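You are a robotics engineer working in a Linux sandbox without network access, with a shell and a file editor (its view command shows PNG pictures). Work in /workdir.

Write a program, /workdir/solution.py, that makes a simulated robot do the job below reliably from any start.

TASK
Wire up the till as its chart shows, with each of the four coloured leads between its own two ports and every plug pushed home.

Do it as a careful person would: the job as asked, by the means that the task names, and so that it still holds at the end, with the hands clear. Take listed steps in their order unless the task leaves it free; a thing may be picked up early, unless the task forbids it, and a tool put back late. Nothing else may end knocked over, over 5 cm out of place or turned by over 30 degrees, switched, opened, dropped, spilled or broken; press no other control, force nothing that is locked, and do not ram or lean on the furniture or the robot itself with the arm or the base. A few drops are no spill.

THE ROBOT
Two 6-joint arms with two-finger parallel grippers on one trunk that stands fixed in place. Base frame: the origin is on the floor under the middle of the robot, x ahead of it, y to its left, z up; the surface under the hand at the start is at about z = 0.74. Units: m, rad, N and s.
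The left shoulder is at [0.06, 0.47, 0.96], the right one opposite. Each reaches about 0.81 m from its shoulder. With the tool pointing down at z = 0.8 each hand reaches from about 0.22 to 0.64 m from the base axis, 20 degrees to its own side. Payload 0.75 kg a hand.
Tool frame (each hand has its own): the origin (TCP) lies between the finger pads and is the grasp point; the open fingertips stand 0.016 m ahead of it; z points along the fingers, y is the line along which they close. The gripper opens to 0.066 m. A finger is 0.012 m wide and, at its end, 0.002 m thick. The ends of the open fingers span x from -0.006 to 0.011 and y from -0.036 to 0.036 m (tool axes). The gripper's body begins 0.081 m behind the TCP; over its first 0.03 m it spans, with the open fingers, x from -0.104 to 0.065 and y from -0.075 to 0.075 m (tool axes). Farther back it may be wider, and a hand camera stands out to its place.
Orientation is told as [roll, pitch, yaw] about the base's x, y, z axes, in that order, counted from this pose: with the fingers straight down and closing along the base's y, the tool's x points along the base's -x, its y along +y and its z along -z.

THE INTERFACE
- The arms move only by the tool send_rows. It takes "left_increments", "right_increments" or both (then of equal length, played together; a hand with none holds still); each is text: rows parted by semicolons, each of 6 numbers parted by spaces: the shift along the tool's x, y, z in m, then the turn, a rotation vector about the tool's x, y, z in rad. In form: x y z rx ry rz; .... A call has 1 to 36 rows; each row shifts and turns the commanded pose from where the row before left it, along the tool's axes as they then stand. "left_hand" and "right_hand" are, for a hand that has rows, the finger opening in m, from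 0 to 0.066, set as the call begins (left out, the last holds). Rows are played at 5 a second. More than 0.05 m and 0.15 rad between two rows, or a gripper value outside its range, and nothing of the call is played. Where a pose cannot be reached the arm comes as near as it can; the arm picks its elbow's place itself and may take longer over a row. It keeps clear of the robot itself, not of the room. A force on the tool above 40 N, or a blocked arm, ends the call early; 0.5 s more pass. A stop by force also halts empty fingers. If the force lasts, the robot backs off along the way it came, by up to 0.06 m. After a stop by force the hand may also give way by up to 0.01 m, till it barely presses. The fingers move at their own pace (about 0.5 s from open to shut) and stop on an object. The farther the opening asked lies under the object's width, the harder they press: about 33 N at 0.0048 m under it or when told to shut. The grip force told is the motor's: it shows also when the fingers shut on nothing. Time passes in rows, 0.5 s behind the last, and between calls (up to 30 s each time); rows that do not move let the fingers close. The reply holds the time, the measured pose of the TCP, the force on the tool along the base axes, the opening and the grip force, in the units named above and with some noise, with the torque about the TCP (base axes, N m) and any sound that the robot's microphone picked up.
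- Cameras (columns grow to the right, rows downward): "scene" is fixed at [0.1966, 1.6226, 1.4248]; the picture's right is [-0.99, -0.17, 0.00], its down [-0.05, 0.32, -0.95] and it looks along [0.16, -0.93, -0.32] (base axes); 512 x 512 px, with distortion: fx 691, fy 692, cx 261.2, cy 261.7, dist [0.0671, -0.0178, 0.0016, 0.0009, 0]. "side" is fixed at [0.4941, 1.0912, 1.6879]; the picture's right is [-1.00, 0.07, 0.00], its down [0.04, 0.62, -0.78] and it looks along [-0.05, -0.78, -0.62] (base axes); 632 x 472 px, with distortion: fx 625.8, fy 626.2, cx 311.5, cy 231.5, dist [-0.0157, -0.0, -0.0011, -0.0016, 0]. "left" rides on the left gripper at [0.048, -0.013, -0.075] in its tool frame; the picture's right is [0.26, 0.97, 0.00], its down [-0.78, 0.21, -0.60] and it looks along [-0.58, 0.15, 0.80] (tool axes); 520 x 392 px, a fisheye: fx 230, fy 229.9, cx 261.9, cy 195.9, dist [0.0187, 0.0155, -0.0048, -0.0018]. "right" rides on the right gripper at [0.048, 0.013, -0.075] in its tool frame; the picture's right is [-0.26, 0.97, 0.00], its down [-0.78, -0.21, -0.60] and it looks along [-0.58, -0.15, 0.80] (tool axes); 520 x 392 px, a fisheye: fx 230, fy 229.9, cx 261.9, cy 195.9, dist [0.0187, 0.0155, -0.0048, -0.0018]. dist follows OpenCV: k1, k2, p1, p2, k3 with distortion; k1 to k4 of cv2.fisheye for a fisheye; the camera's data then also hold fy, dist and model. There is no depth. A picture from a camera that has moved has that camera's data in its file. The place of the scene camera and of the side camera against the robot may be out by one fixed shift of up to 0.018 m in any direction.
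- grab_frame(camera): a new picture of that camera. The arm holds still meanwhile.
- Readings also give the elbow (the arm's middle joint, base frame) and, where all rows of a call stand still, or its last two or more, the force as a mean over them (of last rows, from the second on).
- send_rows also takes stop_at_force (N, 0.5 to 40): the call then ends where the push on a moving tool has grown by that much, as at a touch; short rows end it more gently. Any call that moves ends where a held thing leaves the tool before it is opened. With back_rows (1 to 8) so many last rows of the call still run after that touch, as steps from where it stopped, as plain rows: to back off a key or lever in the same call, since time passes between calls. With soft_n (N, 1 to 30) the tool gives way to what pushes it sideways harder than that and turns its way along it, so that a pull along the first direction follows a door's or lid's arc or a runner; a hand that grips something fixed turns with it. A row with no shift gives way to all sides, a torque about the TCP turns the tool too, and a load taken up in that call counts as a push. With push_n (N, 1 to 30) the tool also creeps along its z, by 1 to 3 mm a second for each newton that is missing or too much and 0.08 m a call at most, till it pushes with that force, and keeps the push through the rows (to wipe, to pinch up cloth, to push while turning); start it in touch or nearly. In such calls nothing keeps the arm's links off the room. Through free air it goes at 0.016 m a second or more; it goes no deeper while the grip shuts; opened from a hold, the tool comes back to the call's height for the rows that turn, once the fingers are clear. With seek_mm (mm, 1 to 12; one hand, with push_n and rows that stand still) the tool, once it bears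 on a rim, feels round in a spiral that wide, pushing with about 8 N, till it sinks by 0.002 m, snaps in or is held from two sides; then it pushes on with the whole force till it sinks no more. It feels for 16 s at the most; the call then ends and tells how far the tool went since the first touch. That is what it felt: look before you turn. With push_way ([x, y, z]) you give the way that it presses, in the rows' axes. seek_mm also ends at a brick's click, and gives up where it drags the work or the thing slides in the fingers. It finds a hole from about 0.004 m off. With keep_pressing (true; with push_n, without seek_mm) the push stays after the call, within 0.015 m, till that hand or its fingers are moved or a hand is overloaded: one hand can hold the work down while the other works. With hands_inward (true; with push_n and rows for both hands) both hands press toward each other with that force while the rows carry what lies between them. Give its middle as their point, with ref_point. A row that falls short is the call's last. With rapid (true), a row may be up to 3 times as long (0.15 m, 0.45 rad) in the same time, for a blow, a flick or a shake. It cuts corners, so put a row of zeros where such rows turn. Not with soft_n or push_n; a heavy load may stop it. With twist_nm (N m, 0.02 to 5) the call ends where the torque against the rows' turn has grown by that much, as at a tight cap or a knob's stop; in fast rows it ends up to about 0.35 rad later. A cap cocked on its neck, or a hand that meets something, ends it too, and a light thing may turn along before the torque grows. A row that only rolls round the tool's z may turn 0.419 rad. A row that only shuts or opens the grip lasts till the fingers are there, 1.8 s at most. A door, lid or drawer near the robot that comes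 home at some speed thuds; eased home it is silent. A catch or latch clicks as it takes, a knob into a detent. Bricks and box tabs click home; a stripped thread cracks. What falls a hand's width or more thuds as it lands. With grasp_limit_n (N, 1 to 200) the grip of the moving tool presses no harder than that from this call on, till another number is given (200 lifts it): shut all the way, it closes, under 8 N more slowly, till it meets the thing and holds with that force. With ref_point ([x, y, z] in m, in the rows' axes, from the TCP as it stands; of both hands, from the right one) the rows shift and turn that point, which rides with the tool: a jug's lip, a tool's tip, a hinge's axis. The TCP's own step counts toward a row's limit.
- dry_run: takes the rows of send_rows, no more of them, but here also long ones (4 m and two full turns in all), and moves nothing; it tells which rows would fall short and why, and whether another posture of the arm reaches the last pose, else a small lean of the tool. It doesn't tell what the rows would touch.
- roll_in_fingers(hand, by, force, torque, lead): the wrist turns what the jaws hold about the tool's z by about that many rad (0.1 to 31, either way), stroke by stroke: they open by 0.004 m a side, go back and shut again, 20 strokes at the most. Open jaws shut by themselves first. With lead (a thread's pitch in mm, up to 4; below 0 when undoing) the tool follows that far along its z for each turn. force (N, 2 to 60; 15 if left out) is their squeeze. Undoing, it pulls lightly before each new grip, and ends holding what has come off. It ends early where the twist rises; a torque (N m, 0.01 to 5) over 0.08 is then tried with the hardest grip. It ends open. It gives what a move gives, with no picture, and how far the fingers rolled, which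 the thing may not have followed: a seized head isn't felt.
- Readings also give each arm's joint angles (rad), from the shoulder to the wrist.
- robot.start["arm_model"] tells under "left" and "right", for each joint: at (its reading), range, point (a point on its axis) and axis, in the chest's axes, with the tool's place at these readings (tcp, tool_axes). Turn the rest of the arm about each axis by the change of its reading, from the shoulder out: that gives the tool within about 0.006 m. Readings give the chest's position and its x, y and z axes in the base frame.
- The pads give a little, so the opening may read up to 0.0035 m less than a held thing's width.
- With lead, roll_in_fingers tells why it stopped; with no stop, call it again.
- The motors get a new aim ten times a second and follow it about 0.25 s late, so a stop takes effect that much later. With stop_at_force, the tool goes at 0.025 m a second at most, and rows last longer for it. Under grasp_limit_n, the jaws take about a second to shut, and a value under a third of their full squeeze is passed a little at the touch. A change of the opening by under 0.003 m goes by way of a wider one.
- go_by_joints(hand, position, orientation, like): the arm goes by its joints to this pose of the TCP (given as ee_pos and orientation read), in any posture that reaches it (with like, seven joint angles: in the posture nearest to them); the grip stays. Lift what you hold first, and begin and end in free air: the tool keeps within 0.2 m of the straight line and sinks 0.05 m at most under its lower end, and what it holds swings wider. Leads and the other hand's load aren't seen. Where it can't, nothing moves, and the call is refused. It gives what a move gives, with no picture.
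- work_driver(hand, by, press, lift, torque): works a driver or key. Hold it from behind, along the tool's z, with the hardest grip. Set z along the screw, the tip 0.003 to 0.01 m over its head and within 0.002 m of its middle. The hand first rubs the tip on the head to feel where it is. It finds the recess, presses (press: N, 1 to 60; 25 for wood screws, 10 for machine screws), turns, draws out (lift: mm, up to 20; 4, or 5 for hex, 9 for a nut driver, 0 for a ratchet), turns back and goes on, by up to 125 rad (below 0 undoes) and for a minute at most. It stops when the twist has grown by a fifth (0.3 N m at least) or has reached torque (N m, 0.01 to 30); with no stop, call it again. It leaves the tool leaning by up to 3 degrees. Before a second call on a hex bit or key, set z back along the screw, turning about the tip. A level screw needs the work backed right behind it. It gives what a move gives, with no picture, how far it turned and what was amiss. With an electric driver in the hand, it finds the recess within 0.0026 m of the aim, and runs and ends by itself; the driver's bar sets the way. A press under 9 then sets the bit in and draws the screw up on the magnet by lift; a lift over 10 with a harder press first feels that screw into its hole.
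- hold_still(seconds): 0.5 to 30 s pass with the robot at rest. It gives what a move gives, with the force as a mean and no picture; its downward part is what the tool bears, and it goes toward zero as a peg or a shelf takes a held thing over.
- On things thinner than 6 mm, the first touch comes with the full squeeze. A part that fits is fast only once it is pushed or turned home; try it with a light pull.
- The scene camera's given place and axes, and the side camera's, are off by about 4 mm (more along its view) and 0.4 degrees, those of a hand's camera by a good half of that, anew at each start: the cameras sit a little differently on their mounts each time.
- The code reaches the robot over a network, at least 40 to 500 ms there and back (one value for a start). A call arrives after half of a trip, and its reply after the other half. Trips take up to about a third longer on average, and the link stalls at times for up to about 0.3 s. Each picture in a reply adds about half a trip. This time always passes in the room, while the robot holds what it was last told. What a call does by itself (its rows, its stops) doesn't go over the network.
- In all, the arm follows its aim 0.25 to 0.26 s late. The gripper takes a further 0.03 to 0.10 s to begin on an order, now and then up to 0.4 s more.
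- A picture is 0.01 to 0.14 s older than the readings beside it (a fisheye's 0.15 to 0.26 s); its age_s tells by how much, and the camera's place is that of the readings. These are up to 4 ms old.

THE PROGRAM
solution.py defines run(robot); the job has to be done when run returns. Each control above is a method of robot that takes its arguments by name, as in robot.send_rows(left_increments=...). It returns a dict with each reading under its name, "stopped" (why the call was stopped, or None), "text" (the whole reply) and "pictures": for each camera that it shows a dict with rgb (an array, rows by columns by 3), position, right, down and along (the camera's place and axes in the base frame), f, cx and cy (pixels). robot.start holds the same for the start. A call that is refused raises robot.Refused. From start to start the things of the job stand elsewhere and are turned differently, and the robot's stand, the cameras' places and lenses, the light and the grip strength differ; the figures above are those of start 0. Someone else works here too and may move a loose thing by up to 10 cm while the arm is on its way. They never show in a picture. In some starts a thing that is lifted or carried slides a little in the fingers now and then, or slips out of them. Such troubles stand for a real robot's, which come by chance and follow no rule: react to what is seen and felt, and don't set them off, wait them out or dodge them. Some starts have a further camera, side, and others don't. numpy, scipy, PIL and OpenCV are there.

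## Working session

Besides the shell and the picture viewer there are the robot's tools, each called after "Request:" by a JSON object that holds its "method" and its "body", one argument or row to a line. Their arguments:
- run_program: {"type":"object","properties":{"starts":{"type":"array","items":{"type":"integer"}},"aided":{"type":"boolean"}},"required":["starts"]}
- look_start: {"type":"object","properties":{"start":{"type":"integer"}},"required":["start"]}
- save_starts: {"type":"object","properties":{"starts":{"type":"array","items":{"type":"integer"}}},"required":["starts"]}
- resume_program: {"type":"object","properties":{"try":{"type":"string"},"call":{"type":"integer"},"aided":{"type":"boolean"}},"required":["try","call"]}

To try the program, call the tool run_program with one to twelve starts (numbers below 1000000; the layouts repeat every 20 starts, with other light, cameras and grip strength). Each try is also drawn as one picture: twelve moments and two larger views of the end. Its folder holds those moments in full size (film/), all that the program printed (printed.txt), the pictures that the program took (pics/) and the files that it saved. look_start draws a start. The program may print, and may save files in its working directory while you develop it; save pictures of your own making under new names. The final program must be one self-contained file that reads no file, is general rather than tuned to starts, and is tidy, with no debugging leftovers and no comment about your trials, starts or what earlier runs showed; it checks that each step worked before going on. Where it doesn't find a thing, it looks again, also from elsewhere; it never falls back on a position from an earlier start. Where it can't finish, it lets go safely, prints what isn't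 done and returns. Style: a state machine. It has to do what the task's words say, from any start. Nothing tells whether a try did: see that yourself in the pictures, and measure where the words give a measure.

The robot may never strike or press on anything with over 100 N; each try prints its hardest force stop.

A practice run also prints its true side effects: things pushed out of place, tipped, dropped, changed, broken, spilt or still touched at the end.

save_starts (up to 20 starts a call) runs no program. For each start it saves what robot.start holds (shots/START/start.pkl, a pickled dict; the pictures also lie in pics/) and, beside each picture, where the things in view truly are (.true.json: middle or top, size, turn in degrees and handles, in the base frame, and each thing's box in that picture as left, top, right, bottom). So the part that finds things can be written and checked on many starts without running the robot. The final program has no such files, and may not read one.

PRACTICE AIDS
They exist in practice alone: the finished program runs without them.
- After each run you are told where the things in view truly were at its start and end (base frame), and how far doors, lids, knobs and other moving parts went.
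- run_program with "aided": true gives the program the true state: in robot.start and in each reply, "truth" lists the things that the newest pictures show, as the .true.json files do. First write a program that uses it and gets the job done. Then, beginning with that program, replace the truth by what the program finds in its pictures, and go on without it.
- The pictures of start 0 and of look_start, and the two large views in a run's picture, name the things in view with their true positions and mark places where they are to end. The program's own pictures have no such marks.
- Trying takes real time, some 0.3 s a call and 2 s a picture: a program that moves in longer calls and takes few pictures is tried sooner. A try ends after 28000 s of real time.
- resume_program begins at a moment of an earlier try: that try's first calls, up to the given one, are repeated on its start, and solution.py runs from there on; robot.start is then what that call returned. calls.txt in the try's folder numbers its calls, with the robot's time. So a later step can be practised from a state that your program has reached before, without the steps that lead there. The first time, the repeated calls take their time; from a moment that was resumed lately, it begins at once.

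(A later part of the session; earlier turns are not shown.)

```bash
cd /workdir; cat src/b_vision.py
```

```text
# ----------------------------------------------------------------------------------- pictures

# Points of a body (its own axes) seen at pixels; only the error along each direction counts,
# and a direction's length is one over the pixel error to expect.
Sighting = namedtuple('Sighting', 'points pixels directions')


def ramp(value, low, high):
    return np.clip((value - low) / (high - low), 0, 1)


def chroma(rgb):
    """Red against blue, and green against both, whatever the brightness."""
    red, green, blue = np.moveaxis(rgb, -1, 0)
    return np.stack([red - blue, 2 * green - red - blue], -1) / (red + green + blue + 12)[..., None]


def sample(image, pixels):
    return cv2.remap(image, pixels.astype(np.float32), None, cv2.INTER_CUBIC)


def summit(scores):
    """Offset (column, row) of the best score from the middle, to a fraction of a cell, or None."""
    row, column = np.unravel_index(np.argmax(scores), scores.shape)
    if not (0 < row < scores.shape[0] - 1 and 0 < column < scores.shape[1] - 1):
        return None
    s = scores[row - 1:row + 2, column - 1:column + 2]
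    slope = np.array([s[1, 2] - s[1, 0], s[2, 1] - s[0, 1]]) / 2
    twist = (s[0, 2] + s[2, 0] - s[0, 0] - s[2, 2]) / 4
    bend = np.array([[2 * s[1, 1] - s[1, 0] - s[1, 2], twist],
                     [twist, 2 * s[1, 1] - s[0, 1] - s[2, 1]]])
    if np.linalg.eigvalsh(bend)[0] < 1e-3:
        return None
    return (column, row) + np.linalg.solve(bend, slope) - (np.array(scores.shape[::-1]) - 1) / 2


def centred(count):
    return (count - 1) / 2 - np.arange(count)


class Picture:
    """One picture with its lens. A view is the pose of a body in the camera's axes."""

    def __init__(self, data):
        self.rgb = np.asarray(data['rgb'], np.float32)
        self.grey = cv2.cvtColor(self.rgb, cv2.COLOR_RGB2GRAY)
        self.camera = frame(data['position'],
                            square_axes([data['right'], data['down'], data['along']]))
        self.focal = np.array([data['f'], data.get('fy', data['f'])])
        self.centre = np.array([data['cx'], data['cy']])
        self.fisheye = data.get('model') == 'fisheye'
        self.bend = np.r_[1.0, data.get('dist', [])[:4 if self.fisheye else 2]][::-1]

    def pixels(self, view, points):
        seen = place(view, points)
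        aside = np.hypot(seen[..., 0], seen[..., 1]) + 1e-12
        angle = np.arctan2(aside, seen[..., 2])
        radius = np.minimum(angle, 1.5) if self.fisheye else np.tan(np.minimum(angle, 0.8))
        scale = radius * np.polyval(self.bend, radius ** 2) / aside
        return seen[..., :2] * scale[..., None] * self.focal + self.centre

    def likeness(self, colour):
        """How much each pixel looks like a plug of that colour, from 0 to 1."""
        rgb = cv2.GaussianBlur(self.rgb, (0, 0), 0.8)
        warm, green = np.moveaxis(chroma(rgb), -1, 0)
        if colour == 'red':
            return ramp(green, -0.08, -0.25)
        if colour == 'blue':
            return ramp(warm, -0.06, -0.22)
        if colour == 'yellow':
            return ramp(0.6 * warm + 0.8 * green, 0.2, 0.3)
        return (ramp(warm, 0.11, 0.05) * ramp(warm, -0.14, -0.08) * ramp(green, -0.12, -0.06)
                * ramp(rgb.sum(-1), 40, 160))

    def from_above(self, image, view, middle, size, cell):
        """The image laid out on a level plane; also the point under each cell."""
        x, y = np.meshgrid(*(centred(round(length / cell)) * cell for length in size), indexing='ij')
        points = np.stack([x, y, 0 * x], -1) + middle
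        return sample(image, self.pixels(view, points)), points


def find_till(picture):
    """The till by the colours of its keys: (score, x, y, yaw) of its front face."""
    cell, best = 0.004, (0.0,)
    x, y = np.meshgrid(centred(33) * cell, centred(73) * cell, indexing='ij')
    column = np.floor(len(KEYS) / 2 - y / KEY_PITCH)
    pattern = np.zeros(x.shape + (2,), np.float32)
    for index, colour in enumerate(KEYS):
        pattern[(column == index) & (np.abs(x) < KEYS_DEPTH / 2)] = CHROMA[colour]
    colours = chroma(cv2.GaussianBlur(picture.rgb, (0, 0), 1.0))
    for yaw in np.radians(np.arange(-24, 25, 6)):
        plane = pose(0.52, 0, BOARD_LEVEL + KEYS_MIDDLE[2], yaw=yaw)
        flat, points = picture.from_above(colours, inv(picture.camera) @ plane, 0, (0.7, 1.2), cell)
        flat += np.random.default_rng(0).normal(0, 0.02, flat.shape).astype(np.float32)
        _, score, _, (j, i) = cv2.minMaxLoc(cv2.matchTemplate(flat, pattern, cv2.TM_CCOEFF_NORMED))
        front = place(plane, points[i + len(x) // 2, j + len(x.T) // 2] - KEYS_MIDDLE)
        best = max(best, (score, front[0], front[1], yaw))
    return best


# ---------------------------------------------------------------------------------- lettering

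def arc(x, y, width, height, start, end):
    angles = np.radians(np.linspace(start, end, 13))
    return list(zip(x + width * np.cos(angles), y + height * np.sin(angles)))


STEM = [(20, -9), (20, 109)]
GLYPHS = {  # capitals 100 high: advance in bold, advance in thin type, the strokes' middle lines
    ' ': (40.4, 40.4, []),
    'A': (105, 97, [[(11, -9), (52.5, 102), (94, -9)], [(27, 33), (78, 33)]]),
    'B': (105, 97, [STEM, [(20, 92), *arc(63, 72, 21, 20, 90, -90), (20, 52)],
                    [*arc(64, 30, 24, 22, 90, -90), (20, 8)]]),
    'C': (105, 105, [arc(56, 50, 39.5, 43, 35, 325)]),
    'D': (105, 105, [STEM, [(20, 92), *arc(48, 50, 40.5, 42, 90, -90), (20, 8)]]),
    'E': (97, 97, [STEM, [(20, 92), (88, 92)], [(20, 51), (84, 51)], [(20, 8), (91, 8)]]),
    'I': (40.4, 40.4, [STEM]),
    'K': (105, 97, [STEM, [(24, 40), (92, 107)], [(46, 58), (97, -7)]]),
    'L': (88.8, 80.8, [STEM, [(20, 8), (84, 8)]]),
    'M': (121, 121, [[(19, -9), (19, 109)], [(21, 109), (60.5, 0), (100, 109)],
                     [(102, -9), (102, 109)]]),
    'N': (105, 105, [[(19, -9), (19, 109)], [(17, 108), (88, -8)], [(86, -9), (86, 109)]]),
    'O': (113, 113, [arc(56.5, 50, 40, 43, 0, 180), arc(56.5, 50, 40, 43, 180, 360)]),
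    'P': (97, 97, [STEM, [(20, 92), *arc(56, 67.5, 25.5, 24.5, 90, -90), (20, 43)]]),
    'R': (105, 105, [STEM, [(20, 92), *arc(60, 69, 25, 23, 90, -90), (20, 46)],
                     [(63, 46), (95, -9)]]),
    'S': (97, 97, [arc(48, 72, 29, 21, 15, 250) + arc(47.5, 29, 33, 22, 70, -170)]),
    'T': (88.8, 88.8, [[(2, 92), (87, 92)], [(44.4, 92), (44.4, -9)]]),
    'U': (105, 105, [[(19, 109), *arc(52, 38, 33, 31, 180, 360), (85, 109)]]),
    'V': (97, 97, [[(8.5, 109), (48.5, -2), (88.5, 109)]]),
    'Y': (97, 97, [[(8, 109), (48.5, 45), (89, 109)], [(48.5, 47), (48.5, -9)]]),
    '2': (80.8, 80.8, [[*arc(40, 71, 24, 22, 170, -35), (20, 22), (13, 8)], [(5, 8), (75, 8)]]),
    '4': (80.8, 80.8, [[(57, -9), (57, 109)], [(57, 102), (9, 31)], [(2, 28), (80, 28)]]),
}
KERNING = {'AT': -10.8, 'TA': -10.8, 'AY': -13.3}

Print = namedtuple('Print', 'text y z height bold ink')  # a line of text on a device's face


def label_of(port):
    return Print(port.label, port.y + 0.00017, LABEL_Z, port.label_height, True,
                 DEVICES[port.device].ink)


def prints_on(name):
    device = DEVICES[name]
    return ([label_of(port) for port in CHART if port.device == name]
            + [Print(name, 0.00017, NAME_Z, device.name_height, False, device.ink)])


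@lru_cache(None)
def typeset(printed, cell, blur):
    """The line as an image, and the column of each letter's middle."""
    fine, lefts, width = 8, [], 0.0
    advances = [GLYPHS[letter][0 if printed.bold else 1] for letter in printed.text]
    for index, advance in enumerate(advances):
        lefts.append(width)
        width += advance + KERNING.get(printed.text[index:index + 2], 0)
    scale = printed.height / 100 / cell
    size = np.round(np.array([width, 100]) * scale + 0.005 / cell).astype(int)
    image = np.zeros(size[::-1] * fine, np.uint8)
    pen, stretch = ((10.3, 8.2), 1.0) if printed.bold else ((6.8, 5.6), 1.05)
    for letter, left, advance in zip(printed.text, lefts, advances):
        for stroke in GLYPHS[letter][2]:
            path = ((np.array(stroke) - (0, 50)) * (advance / GLYPHS[letter][0], -stretch)
                    + (left - width / 2, 0))
            for a, b in zip(path[:-1], path[1:]):
                along = 0.8 * (b - a) / (norm(b - a) + 1e-9)
                across = np.array([-along[1], along[0]]) / 0.8 * pen
                a, b = a - along, b + along
                corners = np.array([a + across, b + across, b - across, a - across])
                corners = (corners * scale + size / 2) * fine - 0.5
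                cv2.fillConvexPoly(image, np.round(16 * corners).astype(np.int32), 255, shift=4)
    image[np.abs(centred(len(image))) > 50.5 * scale * fine] = 0
    image = cv2.resize(np.float32(image) * printed.ink, size.tolist(), interpolation=cv2.INTER_AREA)
    middles = [size[0] / 2 + (left + (advance - width) / 2) * scale
               for letter, left, advance in zip(printed.text, lefts, advances) if letter != ' ']
    return cv2.GaussianBlur(image, (0, 0), blur / cell), middles


def face_points(rows, columns, cell):
    z, y = np.meshgrid(centred(rows) * cell, centred(columns) * cell, indexing='ij')
    return np.stack([0 * y, y, z], -1)


def point_sighting(points, pixels, errors):
    """A Sighting in which both of each pixel's coordinates count."""
    points, pixels = np.reshape(points, (-1, 3)), np.reshape(pixels, (-1, 2))
    directions = np.eye(2) / np.reshape(errors, (-1, 1, 1)) * np.ones((len(points), 1, 1))
    return Sighting(points.repeat(2, 0), pixels.repeat(2, 0), directions.reshape(-1, 2))


def find_word(picture, view, printed):
    """Searches a wide part of the picture for a whole label: (score, Sighting of its corners)."""
    cell, best = 0.001, (0.0, None)
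    pattern, _ = typeset(printed, cell, 0.0008)
    grid = face_points(len(pattern) + 110, len(pattern.T) + 260, cell)
    corners = np.array([(0, y, z) for y in (-0.025, 0, 0.025) for z in (-0.005, 0.005)])
    middle = np.array([0, printed.y, printed.z])
    grey = cv2.GaussianBlur(picture.grey, (0, 0), 0.7)
    for scale in 1.06 ** np.arange(-7, 8):
        for roll in (-0.07, 0.0, 0.07):
            warp = view @ frame(middle, scale * turn((roll, 0, 0)))
            flat = sample(grey, picture.pixels(warp, grid))
            _, score, _, (j, i) = cv2.minMaxLoc(cv2.matchTemplate(flat, pattern, cv2.TM_CCOEFF_NORMED))
            if score > best[0]:
                shift = np.array([0, 130 - j, 55 - i]) * cell
                best = score, point_sighting(corners + middle, picture.pixels(warp, corners + shift), 1.0)
    return best


def find_letters(picture, view, prints, reach):
    """Finds single letters on a device within reach of where they are expected."""
    cell, points, pixels, errors = 0.0004, [], [], []
    margin, eye = round(reach / cell), inv(view)[:3, 3]
    for printed in prints:
        middle = np.array([0, printed.y, printed.z])
        if printed.height * picture.focal[0] * -eye[0] / norm(middle - eye) ** 2 < 4.5:
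            continue
        pattern, columns = typeset(printed, cell, cell)
        rows, width = pattern.shape
        grid = face_points(rows + 2 * margin, width + 2 * margin, cell) + middle
        flat = sample(picture.grey, picture.pixels(view, grid))
        half = printed.height / cell * (0.65 if printed.bold else 1.3)
        for column in columns if printed.bold else columns[1::2]:
            a, b = max(0, int(column - half)), min(width, int(column + half) + 1)
            scores = cv2.matchTemplate(flat[:, a:b + 2 * margin], pattern[:, a:b], cv2.TM_CCOEFF_NORMED)
            offset = summit(scores)
            if offset is not None and scores.max() > 0.72:
                points.append(middle + (0, (width / 2 - column) * cell, 0))
                pixels.append(picture.pixels(view, points[-1] - np.r_[0, offset] * cell))
                errors.append(0.1 + 1.2 * (1 - scores.max()))
    return point_sighting(points, pixels, errors)


# ----------------------------------------------------------------------------------- outlines

VARIANT = 1
def plug_box(colour):
    """Middle and half sizes of a plug's body, less its rounding."""
    half = np.array([PLUG_LENGTH, PLUGS[colour].width, PLUG_HEIGHT]) / 2
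    return np.array([-PLUG_LENGTH / 2, 0, 0]), half - PLUG_ROUNDING


def plug_outline(view, colour, held=False):
    """The edges of a plug's body that bound it in this view, as (start, end, outward)."""
    middle, half = plug_box(colour)
    eye, edges = inv(view)[:3, 3] - middle, []
    for along, a, b in ((0, 1, 2), (1, 2, 0), (2, 0, 1)):
        for sign_a, sign_b in ((1, 1), (1, -1), (-1, 1), (-1, -1)):
            if held and along == 0 and (VARIANT == 0 or sign_a * eye[1] > 0):
                continue  # a finger covers it
            if (sign_a * eye[a] > half[a]) != (sign_b * eye[b] > half[b]):
                corner, reach = np.zeros(3), np.zeros(3)
                corner[a], corner[b], reach[along] = sign_a * half[a], sign_b * half[b], half[along]
                outward = np.cross(reach, eye - corner)
                outward *= np.sign(outward @ corner) / norm(outward)
                centre = middle + corner + PLUG_ROUNDING * outward
                edges.append((centre - reach, centre + reach, outward))
    return edges


def finger_outline():
    """The edges that bound the open fingers' ends as their camera sees them, in the hand's axes."""
    corners = np.array([(-0.0141, 0.0444, 0.008), (-0.0096, 0.0327, -0.0164),
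                        (0.0003, 0.0324, -0.0158), (0.0093, 0.0348, 0.010)])
    outwards = np.array([(-0.9, 0.4, -0.3), (0, -0.7, -0.7), (0.7, -0.7, 0)])
    return [(corners[k] * mirror, corners[k + 1] * mirror, outwards[k] * mirror)
            for mirror in ((1, 1, 1), (1, -1, 1)) for k in range(3)]


def find_edges(picture, view, edges, reach, inside, error):
    """Finds straight edges within reach pixels; inside maps what the body looks like."""
    points, pixels, directions = [], [], []
    steps = np.arange(-reach - 3, reach + 3.1, 0.5)
    for start, end, outward in edges:
        length = norm(np.diff(picture.pixels(view, [start, end]), axis=0))
        pieces = int(np.clip(length // 8, 1, 4))
        for part in np.linspace(0.04, 0.96, 5 * pieces).reshape(pieces, 5):
            on_edge = start + part[:, None] * (end - start)
            seen = picture.pixels(view, on_edge)
            normal = (seen[-1] - seen[0])[::-1] * (1, -1)
            normal *= np.sign(normal @ (picture.pixels(view, on_edge[2] + 0.001 * outward) - seen[2]))
            normal /= norm(normal) + 1e-9
            across = seen[:, None] + steps[:, None] * normal
            profile = sample(picture.rgb, across).mean(0)
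            profile = profile - 0.5 * profile.mean(1, keepdims=True)
            like = sample(inside, across).mean(0)
            change = norm(profile[5:-3] - profile[3:-5], axis=1)
            merit = (change * (0.15 + like[:-8]) * (1.3 - like[8:])
                     * np.exp(-(steps[4:-4] / reach) ** 2))
            k = 2 + np.argmax(merit[2:-2])
            k += np.argmax(change[k - 1:k + 2]) - 1
            before, peak, after = change[k - 1:k + 2]
            if peak > 2.5 and peak > max(before, after) and like[k] > 0.1:
                offset = steps[k + 4] + 0.25 * (after - before) / (2 * peak - before - after)
                points.append(on_edge[2])
                pixels.append(seen[2] + offset * normal)
                directions.append(normal / (error + 2.5 / peak))
    return Sighting(np.reshape(points, (-1, 3)), np.reshape(pixels, (-1, 2)),
                    np.reshape(directions, (-1, 2)))


def rate_places(picture, like, views, colour):
    """How well a plug fits the picture in each of some views that differ little."""
    reference = views[len(views) // 2]
    pixel = norm(reference[:3, 3]) / picture.focal[0]
    inner, outer = [], []
    for start, end, outward in plug_outline(reference, colour):
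        length = norm(np.diff(picture.pixels(reference, [start, end]), axis=0))
        for part in np.linspace(0.1, 0.9, int(np.clip(length / 3, 2, 10))):
            inner.append(start + part * (end - start) - 1.6 * pixel * outward)
            outer.append(start + part * (end - start) + 1.6 * pixel * outward)
    spine = [(-x, 0, 0) for x in (0.005, 0.015, 0.025, 0.034, 0.038, 0.042, 0.046)]
    views = np.array(views)
    inner, outer, spine = (
        picture.pixels(np.eye(4), points @ views[:, :3, :3].transpose(0, 2, 1) + views[:, None, :3, 3])
        for points in map(np.array, (inner, outer, spine)))
    within, without = sample(picture.rgb, inner), sample(picture.rgb, outer)
    contrast = norm(within - without, axis=-1) / (norm(within + without, axis=-1) + 40)
    within, without = sample(like, inner), sample(like, outer)
    border = within * (1 - without + np.sqrt(np.clip(3 * contrast, 0, 1))) / 2
    return 0.7 * border.mean(1) + 0.3 * sample(like, spine).mean(1)


def find_lying(picture, view, colour, middle, size):
    """Plugs that lie on a part of the board, whose pose is view: [(score, pose), ...]."""
    cell, like, half = 0.001, picture.likeness(colour), pose(PLUG_LENGTH / 2)
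    flat, points = picture.from_above(like, view, (*middle, PLUG_HEIGHT / 2), size, cell)
    thick = cv2.blur(flat, (15, 15))
    blobs = thick - 0.6 * cv2.blur(flat, (61, 61))
    shifts = [(x, y) for x in np.linspace(-0.009, 0.009, 7) for y in np.linspace(-0.006, 0.006, 5)]
    lead = [[(-x, y, -0.003) for y in np.linspace(-0.012, 0.012, 13)] for x in (0.052, 0.06, 0.068)]
    found = []
    for _ in range(6):
        _, most, _, (j, i) = cv2.minMaxLoc(blobs)
        if most < 0.4:
            break
        near = (norm(points - points[i, j], axis=-1) < 0.025) * np.maximum(thick - 0.35, 0) ** 2
        where = pose(*np.tensordot(near, points, 2) / near.sum()) @ half
        cv2.circle(blobs, (j, i), 30, 0, -1)
        for yaws, scale in ((np.arange(-180, 180, 12), 1.0), (np.arange(-12, 13, 3), 0.3)):
            best, score, about = -1, 0, where @ inv(half)
            for yaw in np.radians(yaws):
                turned = about @ pose(yaw=yaw) @ half
                tried = [turned @ frame((scale * x, scale * y, 0), np.eye(3)) for x, y in shifts]
                scores = rate_places(picture, like, view @ np.array(tried), colour)
                chosen = tried[scores.argmax()]
                behind = sample(like, picture.pixels(view @ chosen, lead)).max(1).mean()
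                merit = scores.max() + 0.15 * behind + 0.02 * chosen[0, 0]
                if merit > best:
                    best, score, where = merit, scores.max(), chosen
        found.append((score, where))
    return found
```

```bash
cd /workdir; cat src/c_est.py
```

```text
# ---------------------------------------------------------------------------------- estimator

DEBUG = 0
SIDES = ('left', 'right')
OFFSETS = {'left': np.arange(0, 6), 'right': np.arange(6, 12)}
MOUNT = {'left': np.arange(12, 18), 'right': np.arange(18, 24)}
STAND = {name: np.arange(24, 27) + 3 * index for index, name in enumerate(DEVICES)}  # x, y, yaw
LEVEL = 39
PLUG = np.arange(40, 46)


class Estimate:
    """Kalman filter over the joint offsets, the camera mounts, the devices and one plug."""

    def __init__(self, start, arms, till):
        self.arms, self.holder = arms, None
        self.state, self.covariance = np.zeros(46), np.zeros((46, 46))
        self.mounts = {side: inv(arms[side].read(start)) @ Picture(start['pictures'][side]).camera
                       for side in SIDES}
        self.seen_at = {side: arms[side].joints for side in SIDES}
        for side in SIDES:
            self.doubt(OFFSETS[side], 0.035)
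            self.doubt(MOUNT[side], [0.0025] * 3 + [0.005] * 3)
        self.reset([LEVEL], BOARD_LEVEL, 0.004)
        self.reset(PLUG, 0.0, 1.0)
        together, row = np.zeros((46, 3)), pose(*till[:2], yaw=till[2])
        for name, device in DEVICES.items():
            x, y, _ = place(row, (0, device.y, 0))
            self.reset(STAND[name], (x, y, till[2]), (0.002, 0.002, 0.01))
            together[STAND[name]] = [(1, 0, till[1] - y), (0, 1, x - till[0]), (0, 0, 1)]
        together *= (0.025, 0.025, 0.06)
        self.covariance += together @ together.T

    def doubt(self, part, spread):
        self.covariance[part, part] += np.square(spread)

    def reset(self, part, value, spread):
        self.state[part] = value
        self.covariance[part, :] = self.covariance[:, part] = 0
        self.doubt(part, spread)

    def save(self):
        return self.state.copy(), self.covariance.copy()

    def restore(self, saved):
        self.state, self.covariance = saved[0].copy(), saved[1].copy()

    def offsets(self, side):
        return self.state[OFFSETS[side]]

    def hand(self, side):
        arm = self.arms[side]
        return arm.linkage.hand(arm.joints + self.offsets(side))

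    def camera(self, side):
        return self.hand(side) @ self.mounts[side] @ pose(*self.state[MOUNT[side]])

    def device(self, name):
        x, y, yaw = self.state[STAND[name]]
        return pose(x, y, self.state[LEVEL], yaw=yaw)

    def port(self, port):
        return self.device(port.device) @ pose(0, port.y, PORT_Z)

    def plug(self):
        """The plug's state counts from the hand that holds it, else from the base."""
        own = pose(*self.state[PLUG])
        return self.hand(self.holder) @ own if self.holder else own

    def advance(self, side, picture):
        """Takes the arm to where a picture was taken; play and sag grow with the way it went."""
        arm = self.arms[side]
        arm.joints = arm.linkage.solve(picture.camera @ inv(self.mounts[side]), arm.joints)
        moved = np.abs(arm.joints - self.seen_at[side])
        self.seen_at[side] = arm.joints
        self.doubt(OFFSETS[side], 0.0003 + np.minimum(0.3 * moved, 0.0012)
                   + 0.006 * min(moved[:3].sum(), 1.0))

    def slope(self, function):
        """The derivative of a function of the state."""
        value, columns = function(), []
        for index in range(46):
            self.state[index] += 1e-6
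            columns.append((function() - value) / 1e-6)
            self.state[index] -= 1e-6
        return np.transpose(columns)

    def fit(self, misfit, prior):
        """The likeliest state, given a saved prior and misfit(), errors in units of their spread.

        Outliers are weighted down. Returns how far the prior had to give way, in the same units.
        """
        mean, root = prior[0], np.linalg.cholesky(prior[1] + 1e-14 * np.eye(46))
        for _ in range(6):
            errors, slope = misfit(), self.slope(misfit)
            design, target = slope @ root, slope @ (self.state - mean) - errors
            for bound in (60, 20, 8, 4, 2.5, 2.5):
                weighted = design.T / (1 + (errors / bound) ** 2)
                knowledge = np.eye(46) + weighted @ design
                strain = np.linalg.solve(knowledge, weighted @ target)
                errors = design @ strain - target
            before, self.state = self.state, mean + root @ strain
            if np.abs(self.state - before).max() < 0.004:
                break
        self.covariance = root @ inv(knowledge) @ root.T
        return norm(strain)

    def errors(self, side, picture, sightings):
        """Misfit of (body, Sighting) pairs, where body() gives the body's pose."""
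        camera, parts = inv(self.camera(side)), [np.zeros(0)]
        for body, seen in sightings:
            if len(seen.points):
                off = picture.pixels(camera @ body(), seen.points) - seen.pixels
                parts.append((off * seen.directions).sum(1))
        return np.concatenate(parts)

    def spot_label(self, side, picture, port):
        """Finds a port's label even far from where it is expected; tells whether it did."""
        body, label = partial(self.device, port.device), label_of(port)
        score, word = find_word(picture, inv(self.camera(side)) @ body(), label)
        before = self.save()
        for moved in (0, 1) if score > 0.6 else ():
            self.doubt(STAND[port.device], moved * np.array([0.05, 0.05, 0.1]))
            prior, seen = self.save(), word
            for reach in (0.003, 0.002, 0):
                misfit = partial(self.errors, side, picture, [(body, seen)])
                strain = self.fit(misfit, prior)
                if reach:
                    seen = find_letters(picture, inv(self.camera(side)) @ body(), [label], reach)
            letters = np.sum(np.abs(misfit()).reshape(-1, 2).max(1) < 3)
            if DEBUG: print('   spot',port.label,'%.2f strain %.1f letters %d'%(score,strain,letters), np.abs(misfit()).round(1))
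            if strain < 4.5 and letters >= 0.8 * len(label.text.replace(' ', '')):
                return True
            self.restore(before)
        return False

    def see_devices(self, side, picture):
        """Corrects by the letters in view; returns how many were found on each device."""
        prior = self.save()
        for reach in (0.004, 0.002, 0.0012):
            camera = inv(self.camera(side))
            sightings = [(partial(self.device, name),
                          find_letters(picture, camera @ self.device(name), prints_on(name), reach))
                         for name in DEVICES]
            self.fit(partial(self.errors, side, picture, sightings), prior)
        return {name: int(np.sum(np.abs(self.errors(side, picture, [sighting])) < 4) // 2)
                for name, sighting in zip(DEVICES, sightings)}

    def see_plug(self, side, picture, colour, prior=None):
        """Corrects by the outline of the plug in work; returns how well that then fits."""
        prior, like = prior or self.save(), picture.likeness(colour)
        for reach in (4, 3, 2):
            view = inv(self.camera(side)) @ self.plug()
            seen = find_edges(picture, view, plug_outline(view, colour, self.holder), reach, like, 0.3)
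            self.fit(partial(self.errors, side, picture, [(self.plug, seen)]), prior)
        return rate_places(picture, like, [inv(self.camera(side)) @ self.plug()], colour)[0]

    def see_fingers(self, side, picture, other):
        """Finds how the camera sits on the hand, from two pictures of the open fingers."""
        picture, body = copy(picture), partial(self.hand, side)
        picture.rgb = np.maximum(picture.rgb, other.rgb)  # only the fingers are dark in both
        prior, dark = self.save(), ramp(cv2.GaussianBlur(picture.rgb.mean(-1), (0, 0), 0.8), 120, 60)
        for reach in (12, 8, 4, 3):
            seen = find_edges(picture, inv(self.camera(side)) @ body(), finger_outline(), reach, dark, 0.6)
            self.fit(partial(self.errors, side, picture, [(body, seen)]), prior)

    def recast_plug(self, new_state, holder):
        """Replaces the plug's state by a function of the state, keeping what they share."""
        change = np.eye(46)
        change[PLUG] = self.slope(new_state)
        self.state[PLUG], self.holder = new_state(), holder
        self.covariance = change @ self.covariance @ change.T

    def lay_plug(self, where):
        """Takes a plug that lies on the board into work."""
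        x, y, _, _, _, yaw = numbers(where)
        self.recast_plug(lambda: np.array([x, y, self.state[LEVEL] + PLUG_HEIGHT / 2, 0, 0, yaw]), None)
        self.doubt(PLUG, (0.003, 0.003, 0.0002, 0.01, 0.007, 0.1))

    def take_plug(self, side):
        """The fingers have shut: their pads centre the plug and square it."""
        def in_hand():
            own = inv(self.hand(side)) @ self.plug() @ pose(-PLUG_LENGTH / 2)
            x, _, z, _, pitch, _ = numbers(own)
            return numbers(pose(x, 0, z, pitch=pitch) @ pose(PLUG_LENGTH / 2))
        self.recast_plug(in_hand, side)
        self.doubt(PLUG, (0.0005, 0.0003, 0.0005, 0.01, 0.015, 0.008))

    def follow_held(self, side, picture, colour):
        """Corrects the held plug, also if it has slid; returns how well its outline fits."""
        self.doubt(PLUG, (0.0001, 0.0001, 0.0001, 0.002, 0.006, 0.002))
        before = self.save()
        steady = self.see_plug(side, picture, colour)
        if steady > 0.85:
            return steady
        after = self.save()
        self.restore(before)
        own, half = pose(*self.state[PLUG]), pose(PLUG_LENGTH / 2)
        tried = [own @ inv(half) @ pose(x, 0, z, pitch=pitch) @ half
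                 for x in np.linspace(-0.009, 0.009, 7) for z in np.linspace(-0.008, 0.008, 21)
                 for pitch in np.linspace(-0.3, 0.3, 13)]
        views = inv(self.camera(side)) @ self.hand(side) @ np.array(tried)
        best = rate_places(picture, picture.likeness(colour), views, colour).argmax()
        self.state[PLUG] = numbers(tried[best])
        self.doubt(PLUG, (0.003, 0, 0.003, 0, 0.1, 0))
        slid = self.see_plug(side, picture, colour)
        if DEBUG: print('   steady %.2f slid %.2f'%(steady,slid), (self.state[PLUG]-after[0][PLUG])*1000)
        if slid > steady + 0.05:
            return slid
        self.restore(after)
        return steady

    def see_in_port(self, side, picture, port):
        """Looks for a plug in a port: how well it fits, and by how much it stands out."""
        gaps = np.arange(0, PLUGS[port.colour].tip, 0.001)
        views = inv(self.camera(side)) @ self.port(port) @ np.array([pose(-gap) for gap in gaps])
        gap = gaps[rate_places(picture, picture.likeness(port.colour), views, port.colour).argmax()]
        self.recast_plug(lambda: numbers(self.port(port) @ pose(-gap)), None)
        self.doubt(PLUG, (0.003, 0.0004, 0.0002, 0.02, 0.015, 0.02))
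        score = self.see_plug(side, picture, port.colour)
        return score, -(inv(self.port(port)) @ self.plug())[0, 3]
```

```bash
cd /workdir; cat src/d_arm.py; cat src/e_job.py
```

```text
# --------------------------------------------------------------------------------------- arms


class Setback(Exception):
    """A step did not work."""


class Arm:
    """Moves one arm, making up for the friction and the softness of its joints."""

    # By how much a joint's command leads it when it has come to rest, going up and going down.
    LEADS = np.array([[3, -3, 3, 2, 1, 2], [-3, -42, -14, -2, -4, -3]]) / 1000
    LEARNING = np.array([0.2, 0.6, 0.4, 0.15, 0.2, 0.15])
    NOT_WORTH_REVERSING = np.array([0.8, 6, 4, 3, 1.5, 5]) / 1000
    STIFFNESS = np.array([150, 300, 350, 90, 400, 20])  # N m / rad

    def __init__(self, robot, side):
        self.robot, self.side = robot, side
        self.linkage = Linkage(robot.start, side)
        self.leads, self.ways, self.heard = self.LEADS.copy(), np.ones(6), ''
        self.note(robot.start)
        self.command, self.aim = self.read(robot.start), self.joints
        self.park = pose(0.35, 0.4 if side == 'left' else -0.4, 1.02, pitch=-1.3)
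        self.park_joints = self.linkage.solve(self.park, (0.5, -0.5, 2.5, 0, -0.5, 0))

    def read(self, reply):
        return pose(*reply[self.side + '_ee_pos'], *reply[self.side + '_orientation'])

    def note(self, reply):
        near = np.array(reply[self.side + '_joint angles'])[REAL_JOINTS]
        self.joints = self.linkage.solve(self.read(reply), near)
        self.opening = reply[self.side + '_opening']
        self.force = np.array(reply[self.side + '_wrist_force'])
        self.heard += ''.join(text for text in reply['text'].splitlines() if text.startswith('heard'))

    def unfold(self):
        """Goes to the parking pose with the wrist bent upward, the posture for all the work."""
        where = numbers(self.park).tolist()
        reply = self.robot.go_by_joints(hand=self.side, position=where[:3], orientation=where[3:],
                                        like=np.insert(self.park_joints, 2, 0).tolist())
        self.note(reply)
        self.command = self.read(reply) if reply['stopped'] else self.park

    def reaches(self, goals):
        """Whether the hand gets through these poses, with room in its joints."""
        joints, last = self.park_joints, self.park
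        for goal in goals:
            for last in line(last, goal, 0.08):
                joints = self.linkage.solve(last, joints)
            room = np.minimum(joints - self.linkage.limits[:, 0], self.linkage.limits[:, 1] - joints)
            if norm(difference(self.linkage.hand(joints), goal)) > 1e-4 or room.min() < 0.1:
                return False
        return True

    def send(self, commands, opening=None):
        """Plays commanded poses, one a row, and sets the fingers."""
        rows = []
        for goal in commands:
            for command in line(self.command, goal, 0.045):
                step, self.command = inv(self.command) @ command, command
                row = np.r_[TOOL_AXES @ step[:3, 3], TOOL_AXES @ turn_vector(step[:3, :3])]
                rows.append(' '.join(f'{value:.7f}' for value in row))
        fingers = {} if opening is None else {self.side + '_hand': opening}
        for first in range(0, len(rows), 36):
            reply = self.robot.send_rows(
                **{self.side + '_increments': '; '.join(rows[first:first + 36])}, **fingers)
            self.note(reply)
            if reply['stopped'] or 'out of reach' in reply['text']:
                self.command = self.read(reply)
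                raise Setback(reply['stopped'] or 'a pose is out of reach')

    def set_fingers(self, opening):
        self.send([self.command] * 4, opening)

    def command_for(self, goal, offsets, point, force):
        """The command that takes the hand to goal and presses with force at a point of it.

        A joint that would have to cross its friction's dead band for a tiny step stays, and the
        others put the point in its place.
        """
        target = self.linkage.solve(goal, self.aim + offsets)
        slope = self.linkage.jacobian(target, place(goal, point))
        step = target - offsets - self.aim
        stays = (step * self.ways < 0) & (np.abs(step) < self.NOT_WORTH_REVERSING)
        if stays.any():
            weighted = slope / np.repeat([0.0003, 0.015], 3)[:, None]
            missing = weighted @ (step * stays)
            free = weighted * ~stays
            step = step * ~stays + np.linalg.solve(free.T @ free + 1e3 * np.eye(6), free.T @ missing)
        self.ways = np.where(step * self.ways < -2e-4, -self.ways, self.ways)
        self.aim = self.aim + step
        lead = np.where(self.ways > 0, *self.leads)
        return self.linkage.hand(self.aim + lead + slope[:3].T @ force / self.STIFFNESS)

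    def move(self, goals, offsets, point, opening=None):
        """Goes through free air by way of the goals, and learns the joints' leads."""
        self.aim = start = self.joints
        last, commands = self.linkage.hand(self.joints + offsets), []
        for goal in goals:
            path = line(last, goal, 0.03)
            if goal is goals[-1] and norm(difference(last, goal)[:3]) > 0.008:
                path[-1:] = line(([last] + path)[-2], goal, 0.012)
            commands += [self.command_for(step, offsets, point, np.zeros(3)) for step in path]
            last = goal
        self.send(commands + commands[-1:], opening)
        learning = self.LEARNING * (np.abs(self.aim - start) > 0.001) * (self.aim - self.joints)
        self.leads += learning * [self.ways > 0, self.ways < 0]
        self.leads = np.clip(self.leads, self.LEADS - 0.012, self.LEADS + 0.012)

    def press(self, steps, offsets, point):
        """Goes on from the last aim through (goal, force) steps, in touch with something."""
        commands = [self.command_for(goal, offsets, point, force) for goal, force in steps]
        self.send(commands + commands[-1:])

    def relax(self):
        """Stays where it is without pressing."""
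        self.send([self.linkage.hand(self.joints + self.leads.mean(0))] * 2)

# ------------------------------------------------------------------------------------ the job

WIDE, NARROW = 0.066, 0.04                      # finger openings
GRIP = pose(-0.021, 0, 0.0135, pitch=-0.733)    # the hand in the axes of the plug that it holds
OVERVIEW = pose(-0.135, 0, 0.083, pitch=-0.92)  # the hand in the axes of the port it looks at
FITS = 0.55                                     # the least score of a plug's outline
TRIES = 4                                       # for each port


class Job:
    """The state machine: each state is a method that returns the next one."""

    def __init__(self, robot):
        self.robot = robot
        self.arms = {side: Arm(robot, side) for side in SIDES}
        self.estimate = self.port = self.side = self.picked_at = None
        self.tries = dict.fromkeys(CHART, 0)
        self.done, self.calibrated = set(), set()

    def run(self):
        state = self.find_kit
        while state:
            try:
                state = state()
            except (Setback, self.robot.Refused) as trouble:
                print(f'{state.__name__}: {trouble}')
                state = self.recover

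    # -- helpers

    @property
    def arm(self):
        return self.arms[self.side]

    def move(self, *goals, opening=None):
        self.arm.move(goals, self.estimate.offsets(self.side), self.point(), opening)

    def point(self):
        """The point of the hand that has to be exact: the held plug's tip, else the TCP."""
        if not self.estimate.holder:
            return np.zeros(3)
        return place(pose(*self.estimate.state[PLUG]), (PLUGS[self.port.colour].tip, 0, 0))

    def hand(self):
        return self.estimate.hand(self.side)

    def tip(self):
        """Where the plug's tip is, in the port's axes."""
        return place(inv(self.estimate.port(self.port)) @ self.estimate.plug(),
                     (PLUGS[self.port.colour].tip, 0, 0))

    def hand_for(self, x, y=0.0, z=0.0):
        """The hand's pose that puts the held plug's tip there, square to the port."""
        plug = self.estimate.port(self.port) @ pose(x - PLUGS[self.port.colour].tip, y, z)
        return plug @ inv(pose(*self.estimate.state[PLUG]))

    def press(self, *steps):
        """Steps of (x, y, z of the tip, force into the port)."""
        inward = self.estimate.port(self.port)[:3, 0]
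        self.arm.press([(self.hand_for(*step[:3]), step[3] * inward) for step in steps],
                       self.estimate.offsets(self.side), self.point())

    def take_picture(self):
        picture = Picture(self.robot.grab_frame(camera=self.side)['pictures'][self.side])
        self.estimate.advance(self.side, picture)
        return picture

    def look(self):
        picture = self.take_picture()
        self.estimate.see_devices(self.side, picture)
        return picture

    def look_at_held(self):
        """Checks that the plug is still well held, and corrects where it is."""
        self.check_grip()
        if self.estimate.follow_held(self.side, self.look(), self.port.colour) < FITS - 0.1:
            raise Setback('the plug is not seen between the fingers')
        slid = numbers(GRIP @ pose(*self.estimate.state[PLUG]))
        if abs(slid[0]) > 0.007 or abs(slid[2]) > 0.008 or abs(slid[4]) > 0.2:
            raise Setback('the plug has slid too far in the fingers')

    def check_grip(self):
        if abs(self.arm.opening - PLUGS[self.port.colour].width + 0.001) > 0.0022:
            raise Setback(f'the fingers hold no plug (opening {self.arm.opening} m)')

    def use(self, side):
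        """Makes this the working hand; the other one gets out of its way."""
        if self.side not in (None, side):
            self.withdraw()
        self.side = side

    def withdraw(self):
        x, y, _ = self.hand()[:3, 3]
        self.move(pose(min(x, self.arm.park[0, 3]), y, 0.92, pitch=-1.1), self.arm.park, opening=WIDE)

    def side_for(self, goals):
        """The hand that reaches all these poses; the nearer one if both do."""
        middle = np.mean([goal[1, 3] for goal in goals]) + {'left': 0.02, 'right': -0.02, None: 0}[self.side]
        for side in SIDES if middle > 0 else SIDES[::-1]:
            if self.arms[side].reaches(goals):
                return side
        return None

    def overview(self, shift=(0, 0, 0)):
        """Looks at the port from afar; returns the picture, and whether its label was found."""
        self.move(self.estimate.port(self.port) @ pose(*shift) @ OVERVIEW, opening=WIDE)
        picture = self.take_picture()
        if self.side not in self.calibrated:
            self.estimate.see_fingers(self.side, picture, Picture(self.robot.start['pictures'][self.side]))
            self.calibrated.add(self.side)
        found = self.estimate.spot_label(self.side, picture, self.port)
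        if found:
            self.estimate.see_devices(self.side, picture)
        return picture, found

    def lying_plugs(self, picture, middle, size):
        """Poses of the plugs of the port's colour that lie around middle, in the device's axes."""
        board = self.estimate.device(self.port.device)
        found = find_lying(picture, inv(self.estimate.camera(self.side)) @ board,
                           self.port.colour, middle, size)
        if DEBUG: print('   lying', [(round(float(s),2), numbers(w)[[0,1,5]].round(3).tolist()) for s,w in found])
        return [board @ where for score, where in sorted(found, key=lambda f: -f[0]) if score > FITS]

    # -- states

    def find_kit(self):
        pictures = list(self.robot.start['pictures'].values())
        for attempt in range(3):
            found = [till[1:] for till in map(find_till, map(Picture, pictures)) if till[0] > 0.62]
            if found:
                self.estimate = Estimate(self.robot.start, self.arms, np.median(found, 0))
                return self.unfold_arms
            for side, arm in self.arms.items():
                arm.send([pose(0.03, 0.08 if side == 'left' else -0.08, 0.02) @ arm.command] * 2)
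            pictures = [self.robot.grab_frame(camera=name)['pictures'][name]
                        for name in self.robot.start['pictures']]
        print('The till was not found.')
        return self.report

    def unfold_arms(self):
        for arm in self.arms.values():
            arm.unfold()
        return self.next_port

    def next_port(self):
        waiting = [port for port in CHART if port not in self.done and self.tries[port] < TRIES]
        if not waiting:
            return self.park
        self.port = waiting[0]
        self.tries[self.port] += 1
        return self.find_port

    def find_port(self):
        for shift in ((0, 0, 0), (-0.04, 0.06, 0.01), (-0.04, -0.06, 0.01)):
            port = self.estimate.port(self.port)
            side = self.side_for([port @ pose(*shift) @ OVERVIEW, port @ GRIP])
            if side:
                self.use(side)
                self.picture, found = self.overview(shift)
                if found:
                    return self.find_plug
        raise Setback(f'the port {self.port.label} was not found')

    def find_plug(self):
        port, picture = self.port, self.picture
        if self.tries[port] > 1:
            score, gap = self.estimate.see_in_port(self.side, picture, port)
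            if score > FITS:
                return self.reach_for_plug
        other = next(p for p in CHART if p.colour == port.colour and p != port)
        wanted, plugs = 1 if other in self.done else 2, []
        for shift in (None, (-0.07, 0, 0.01), (-0.04, 0.13, 0.01), (-0.04, -0.13, 0.01)):
            if shift:
                if not self.arm.reaches([self.estimate.port(port) @ pose(*shift) @ OVERVIEW]):
                    continue
                picture, _ = self.overview(shift)
            for plug in self.lying_plugs(picture, (-0.115, port.y), (0.22, 0.6)):
                if all(norm(difference(plug, known)[:3]) > 0.025 for known in plugs):
                    plugs.append(plug)
            if len(plugs) >= wanted:
                break
        if not plugs:
            raise Setback(f'no {port.colour} plug was found')
        way = self.estimate.port(port)[1, 3] - self.estimate.port(other)[1, 3]
        self.estimate.lay_plug(max(plugs[:wanted], key=lambda plug: plug[1, 3] * way))
        self.estimate.see_plug(self.side, picture, port.colour)
        return self.reach_for_plug

    def reach_for_plug(self):
        colour, estimate = self.port.colour, self.estimate
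        side = self.side_for([estimate.plug() @ GRIP, estimate.port(self.port) @ GRIP])
        if side is None:
            raise Setback('no hand reaches the plug')
        if side != self.side:
            self.use(side)
            if not self.overview()[1]:
                raise Setback(f'the port {self.port.label} was not found')
        for _ in range(3):
            self.move(raised(estimate.plug() @ GRIP, 0.025), opening=NARROW)
            picture = self.look()
            estimate.doubt(PLUG, (0.002, 0.002, 0, 0, 0, 0.05))
            if estimate.see_plug(self.side, picture, colour) < FITS + 0.05:
                middle = inv(estimate.device(self.port.device)) @ estimate.plug()
                near = self.lying_plugs(picture, middle[:2, 3], (0.1, 0.1))
                if not near:
                    raise Setback('the plug is no longer where it was')
                estimate.lay_plug(near[0])
                estimate.see_plug(self.side, picture, colour)
            off = difference(self.hand(), estimate.plug() @ GRIP)
            if norm(off[:2]) < 0.006 and abs(off[5]) < 0.15:
                return self.grip
        raise Setback('the hand does not get over the plug')

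    def grip(self):
        estimate = self.estimate
        self.move(raised(estimate.plug() @ GRIP, 0.004), estimate.plug() @ GRIP)
        for _ in range(3):
            picture = self.look()
            estimate.doubt(PLUG, (0.0003, 0.0003, 0, 0, 0, 0.01))
            if estimate.see_plug(self.side, picture, self.port.colour) < FITS:
                raise Setback('the plug is not between the fingers')
            off = difference(self.hand(), estimate.plug() @ GRIP)
            if norm(off[:2]) < 0.003 and abs(off[2]) < 0.002:
                break
            self.move(estimate.plug() @ GRIP)
        self.picked_at = estimate.plug()
        self.arm.set_fingers(0.0)
        self.check_grip()
        estimate.take_plug(self.side)
        return self.carry

    def carry(self):
        x, y, _ = np.minimum(self.tip(), (-0.018, np.inf, np.inf))
        self.move(raised(self.hand(), 0.02), self.hand_for(x, y, 0.005))
        self.look_at_held()
        self.move(self.hand_for(-0.022, 0, 0.005), self.hand_for(-0.012, 0, 0.001))
        self.look_at_held()
        return self.line_up

    def line_up(self):
        self.move(self.hand_for(-0.005))
        self.look_at_held()
        for gap in (0.003, 0.002, 0.0015):
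            self.move(self.hand_for(-gap))
            if norm(self.tip()[1:]) < 0.0007:
                break
        return self.enter

    def enter(self):
        """Presses the tip lightly on the port's mouth and steers it until it sinks in."""
        aim = np.zeros(2)
        self.arm.heard = ''
        self.press((0, *aim, 0), (0.0005, *aim, 4), (0.001, *aim, 8), (0.002, *aim, 9))
        for guess in ((0, 0), (0, 0), (0, 1), (0, -1), (1, 0), (-1, 0), (0, 2), (0, -2)):
            if self.tip()[0] > 0.0035:
                return self.push_home
            self.look_at_held()
            if self.tip()[0] > 0.0035:
                return self.push_home
            self.press((0.001, *aim, 3))
            aim = np.clip(aim + np.array(guess) / 1000 - self.tip()[1:], -0.005, 0.005)
            self.press((0.001, *aim, 3), (0.001, *aim, 3), (0.002, *aim, 7), (0.002, *aim, 11))
        raise Setback('the tip does not go into the port')

    def push_home(self):
        length = PLUGS[self.port.colour].tip
        self.arm.aim = self.arm.joints
        depth, y, z = self.tip()
        self.press(*[(x, y, z, 10) for x in np.linspace(depth, length, 4)[1:]], (length, y, z, 14))
        for force in (18, 21, 24):
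            _, y, z = self.tip()
            self.press((length, y, z, force))
            if 'snap' in self.arm.heard:
                break
        return self.let_go

    def let_go(self):
        self.arm.relax()
        self.arm.set_fingers(NARROW)
        self.estimate.holder = None
        self.estimate.doubt(STAND[self.port.device], (0.0007, 0.0005, 0.005))
        self.move(self.hand() @ pose(z=0.02), self.hand() @ pose(-0.01, 0, 0.05))
        score, gap = self.estimate.see_in_port(self.side, self.look(), self.port)
        if DEBUG: print('   seat %.2f gap %.1f'%(score,gap*1000), self.arm.heard)
        if score < FITS - 0.1 or (gap > 0.0015 and 'snap' not in self.arm.heard) or gap > 0.003:
            raise Setback('the plug is not home')
        self.done.add(self.port)
        return self.next_port

    def recover(self):
        """Puts down what the hand holds, and gets the hand clear."""
        if self.side is None:
            return self.report
        try:
            if self.estimate.holder and 0.008 < self.arm.opening < 0.03:
                back = self.picked_at @ inv(pose(*self.estimate.state[PLUG]))
                self.move(self.hand() @ inv(GRIP) @ pose(-0.02) @ GRIP, raised(back, 0.03), raised(back, 0.002))
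        except Setback as trouble:
            print(f'recover: {trouble}')
        self.estimate.holder = None
        try:
            self.arm.set_fingers(NARROW)
            self.move(self.hand() @ pose(z=0.05))
        except Setback as trouble:
            print(f'recover: {trouble}')
        return self.next_port

    def park(self):
        self.withdraw()
        return self.report

    def report(self):
        for port in CHART:
            if port not in self.done:
                print(f'Not done: the {port.colour} plug for {port.label} on the {port.device.lower()}.')
        print(f'{len(self.done)} of {len(CHART)} plugs are home.')


def run(robot):
    Job(robot).run()
```

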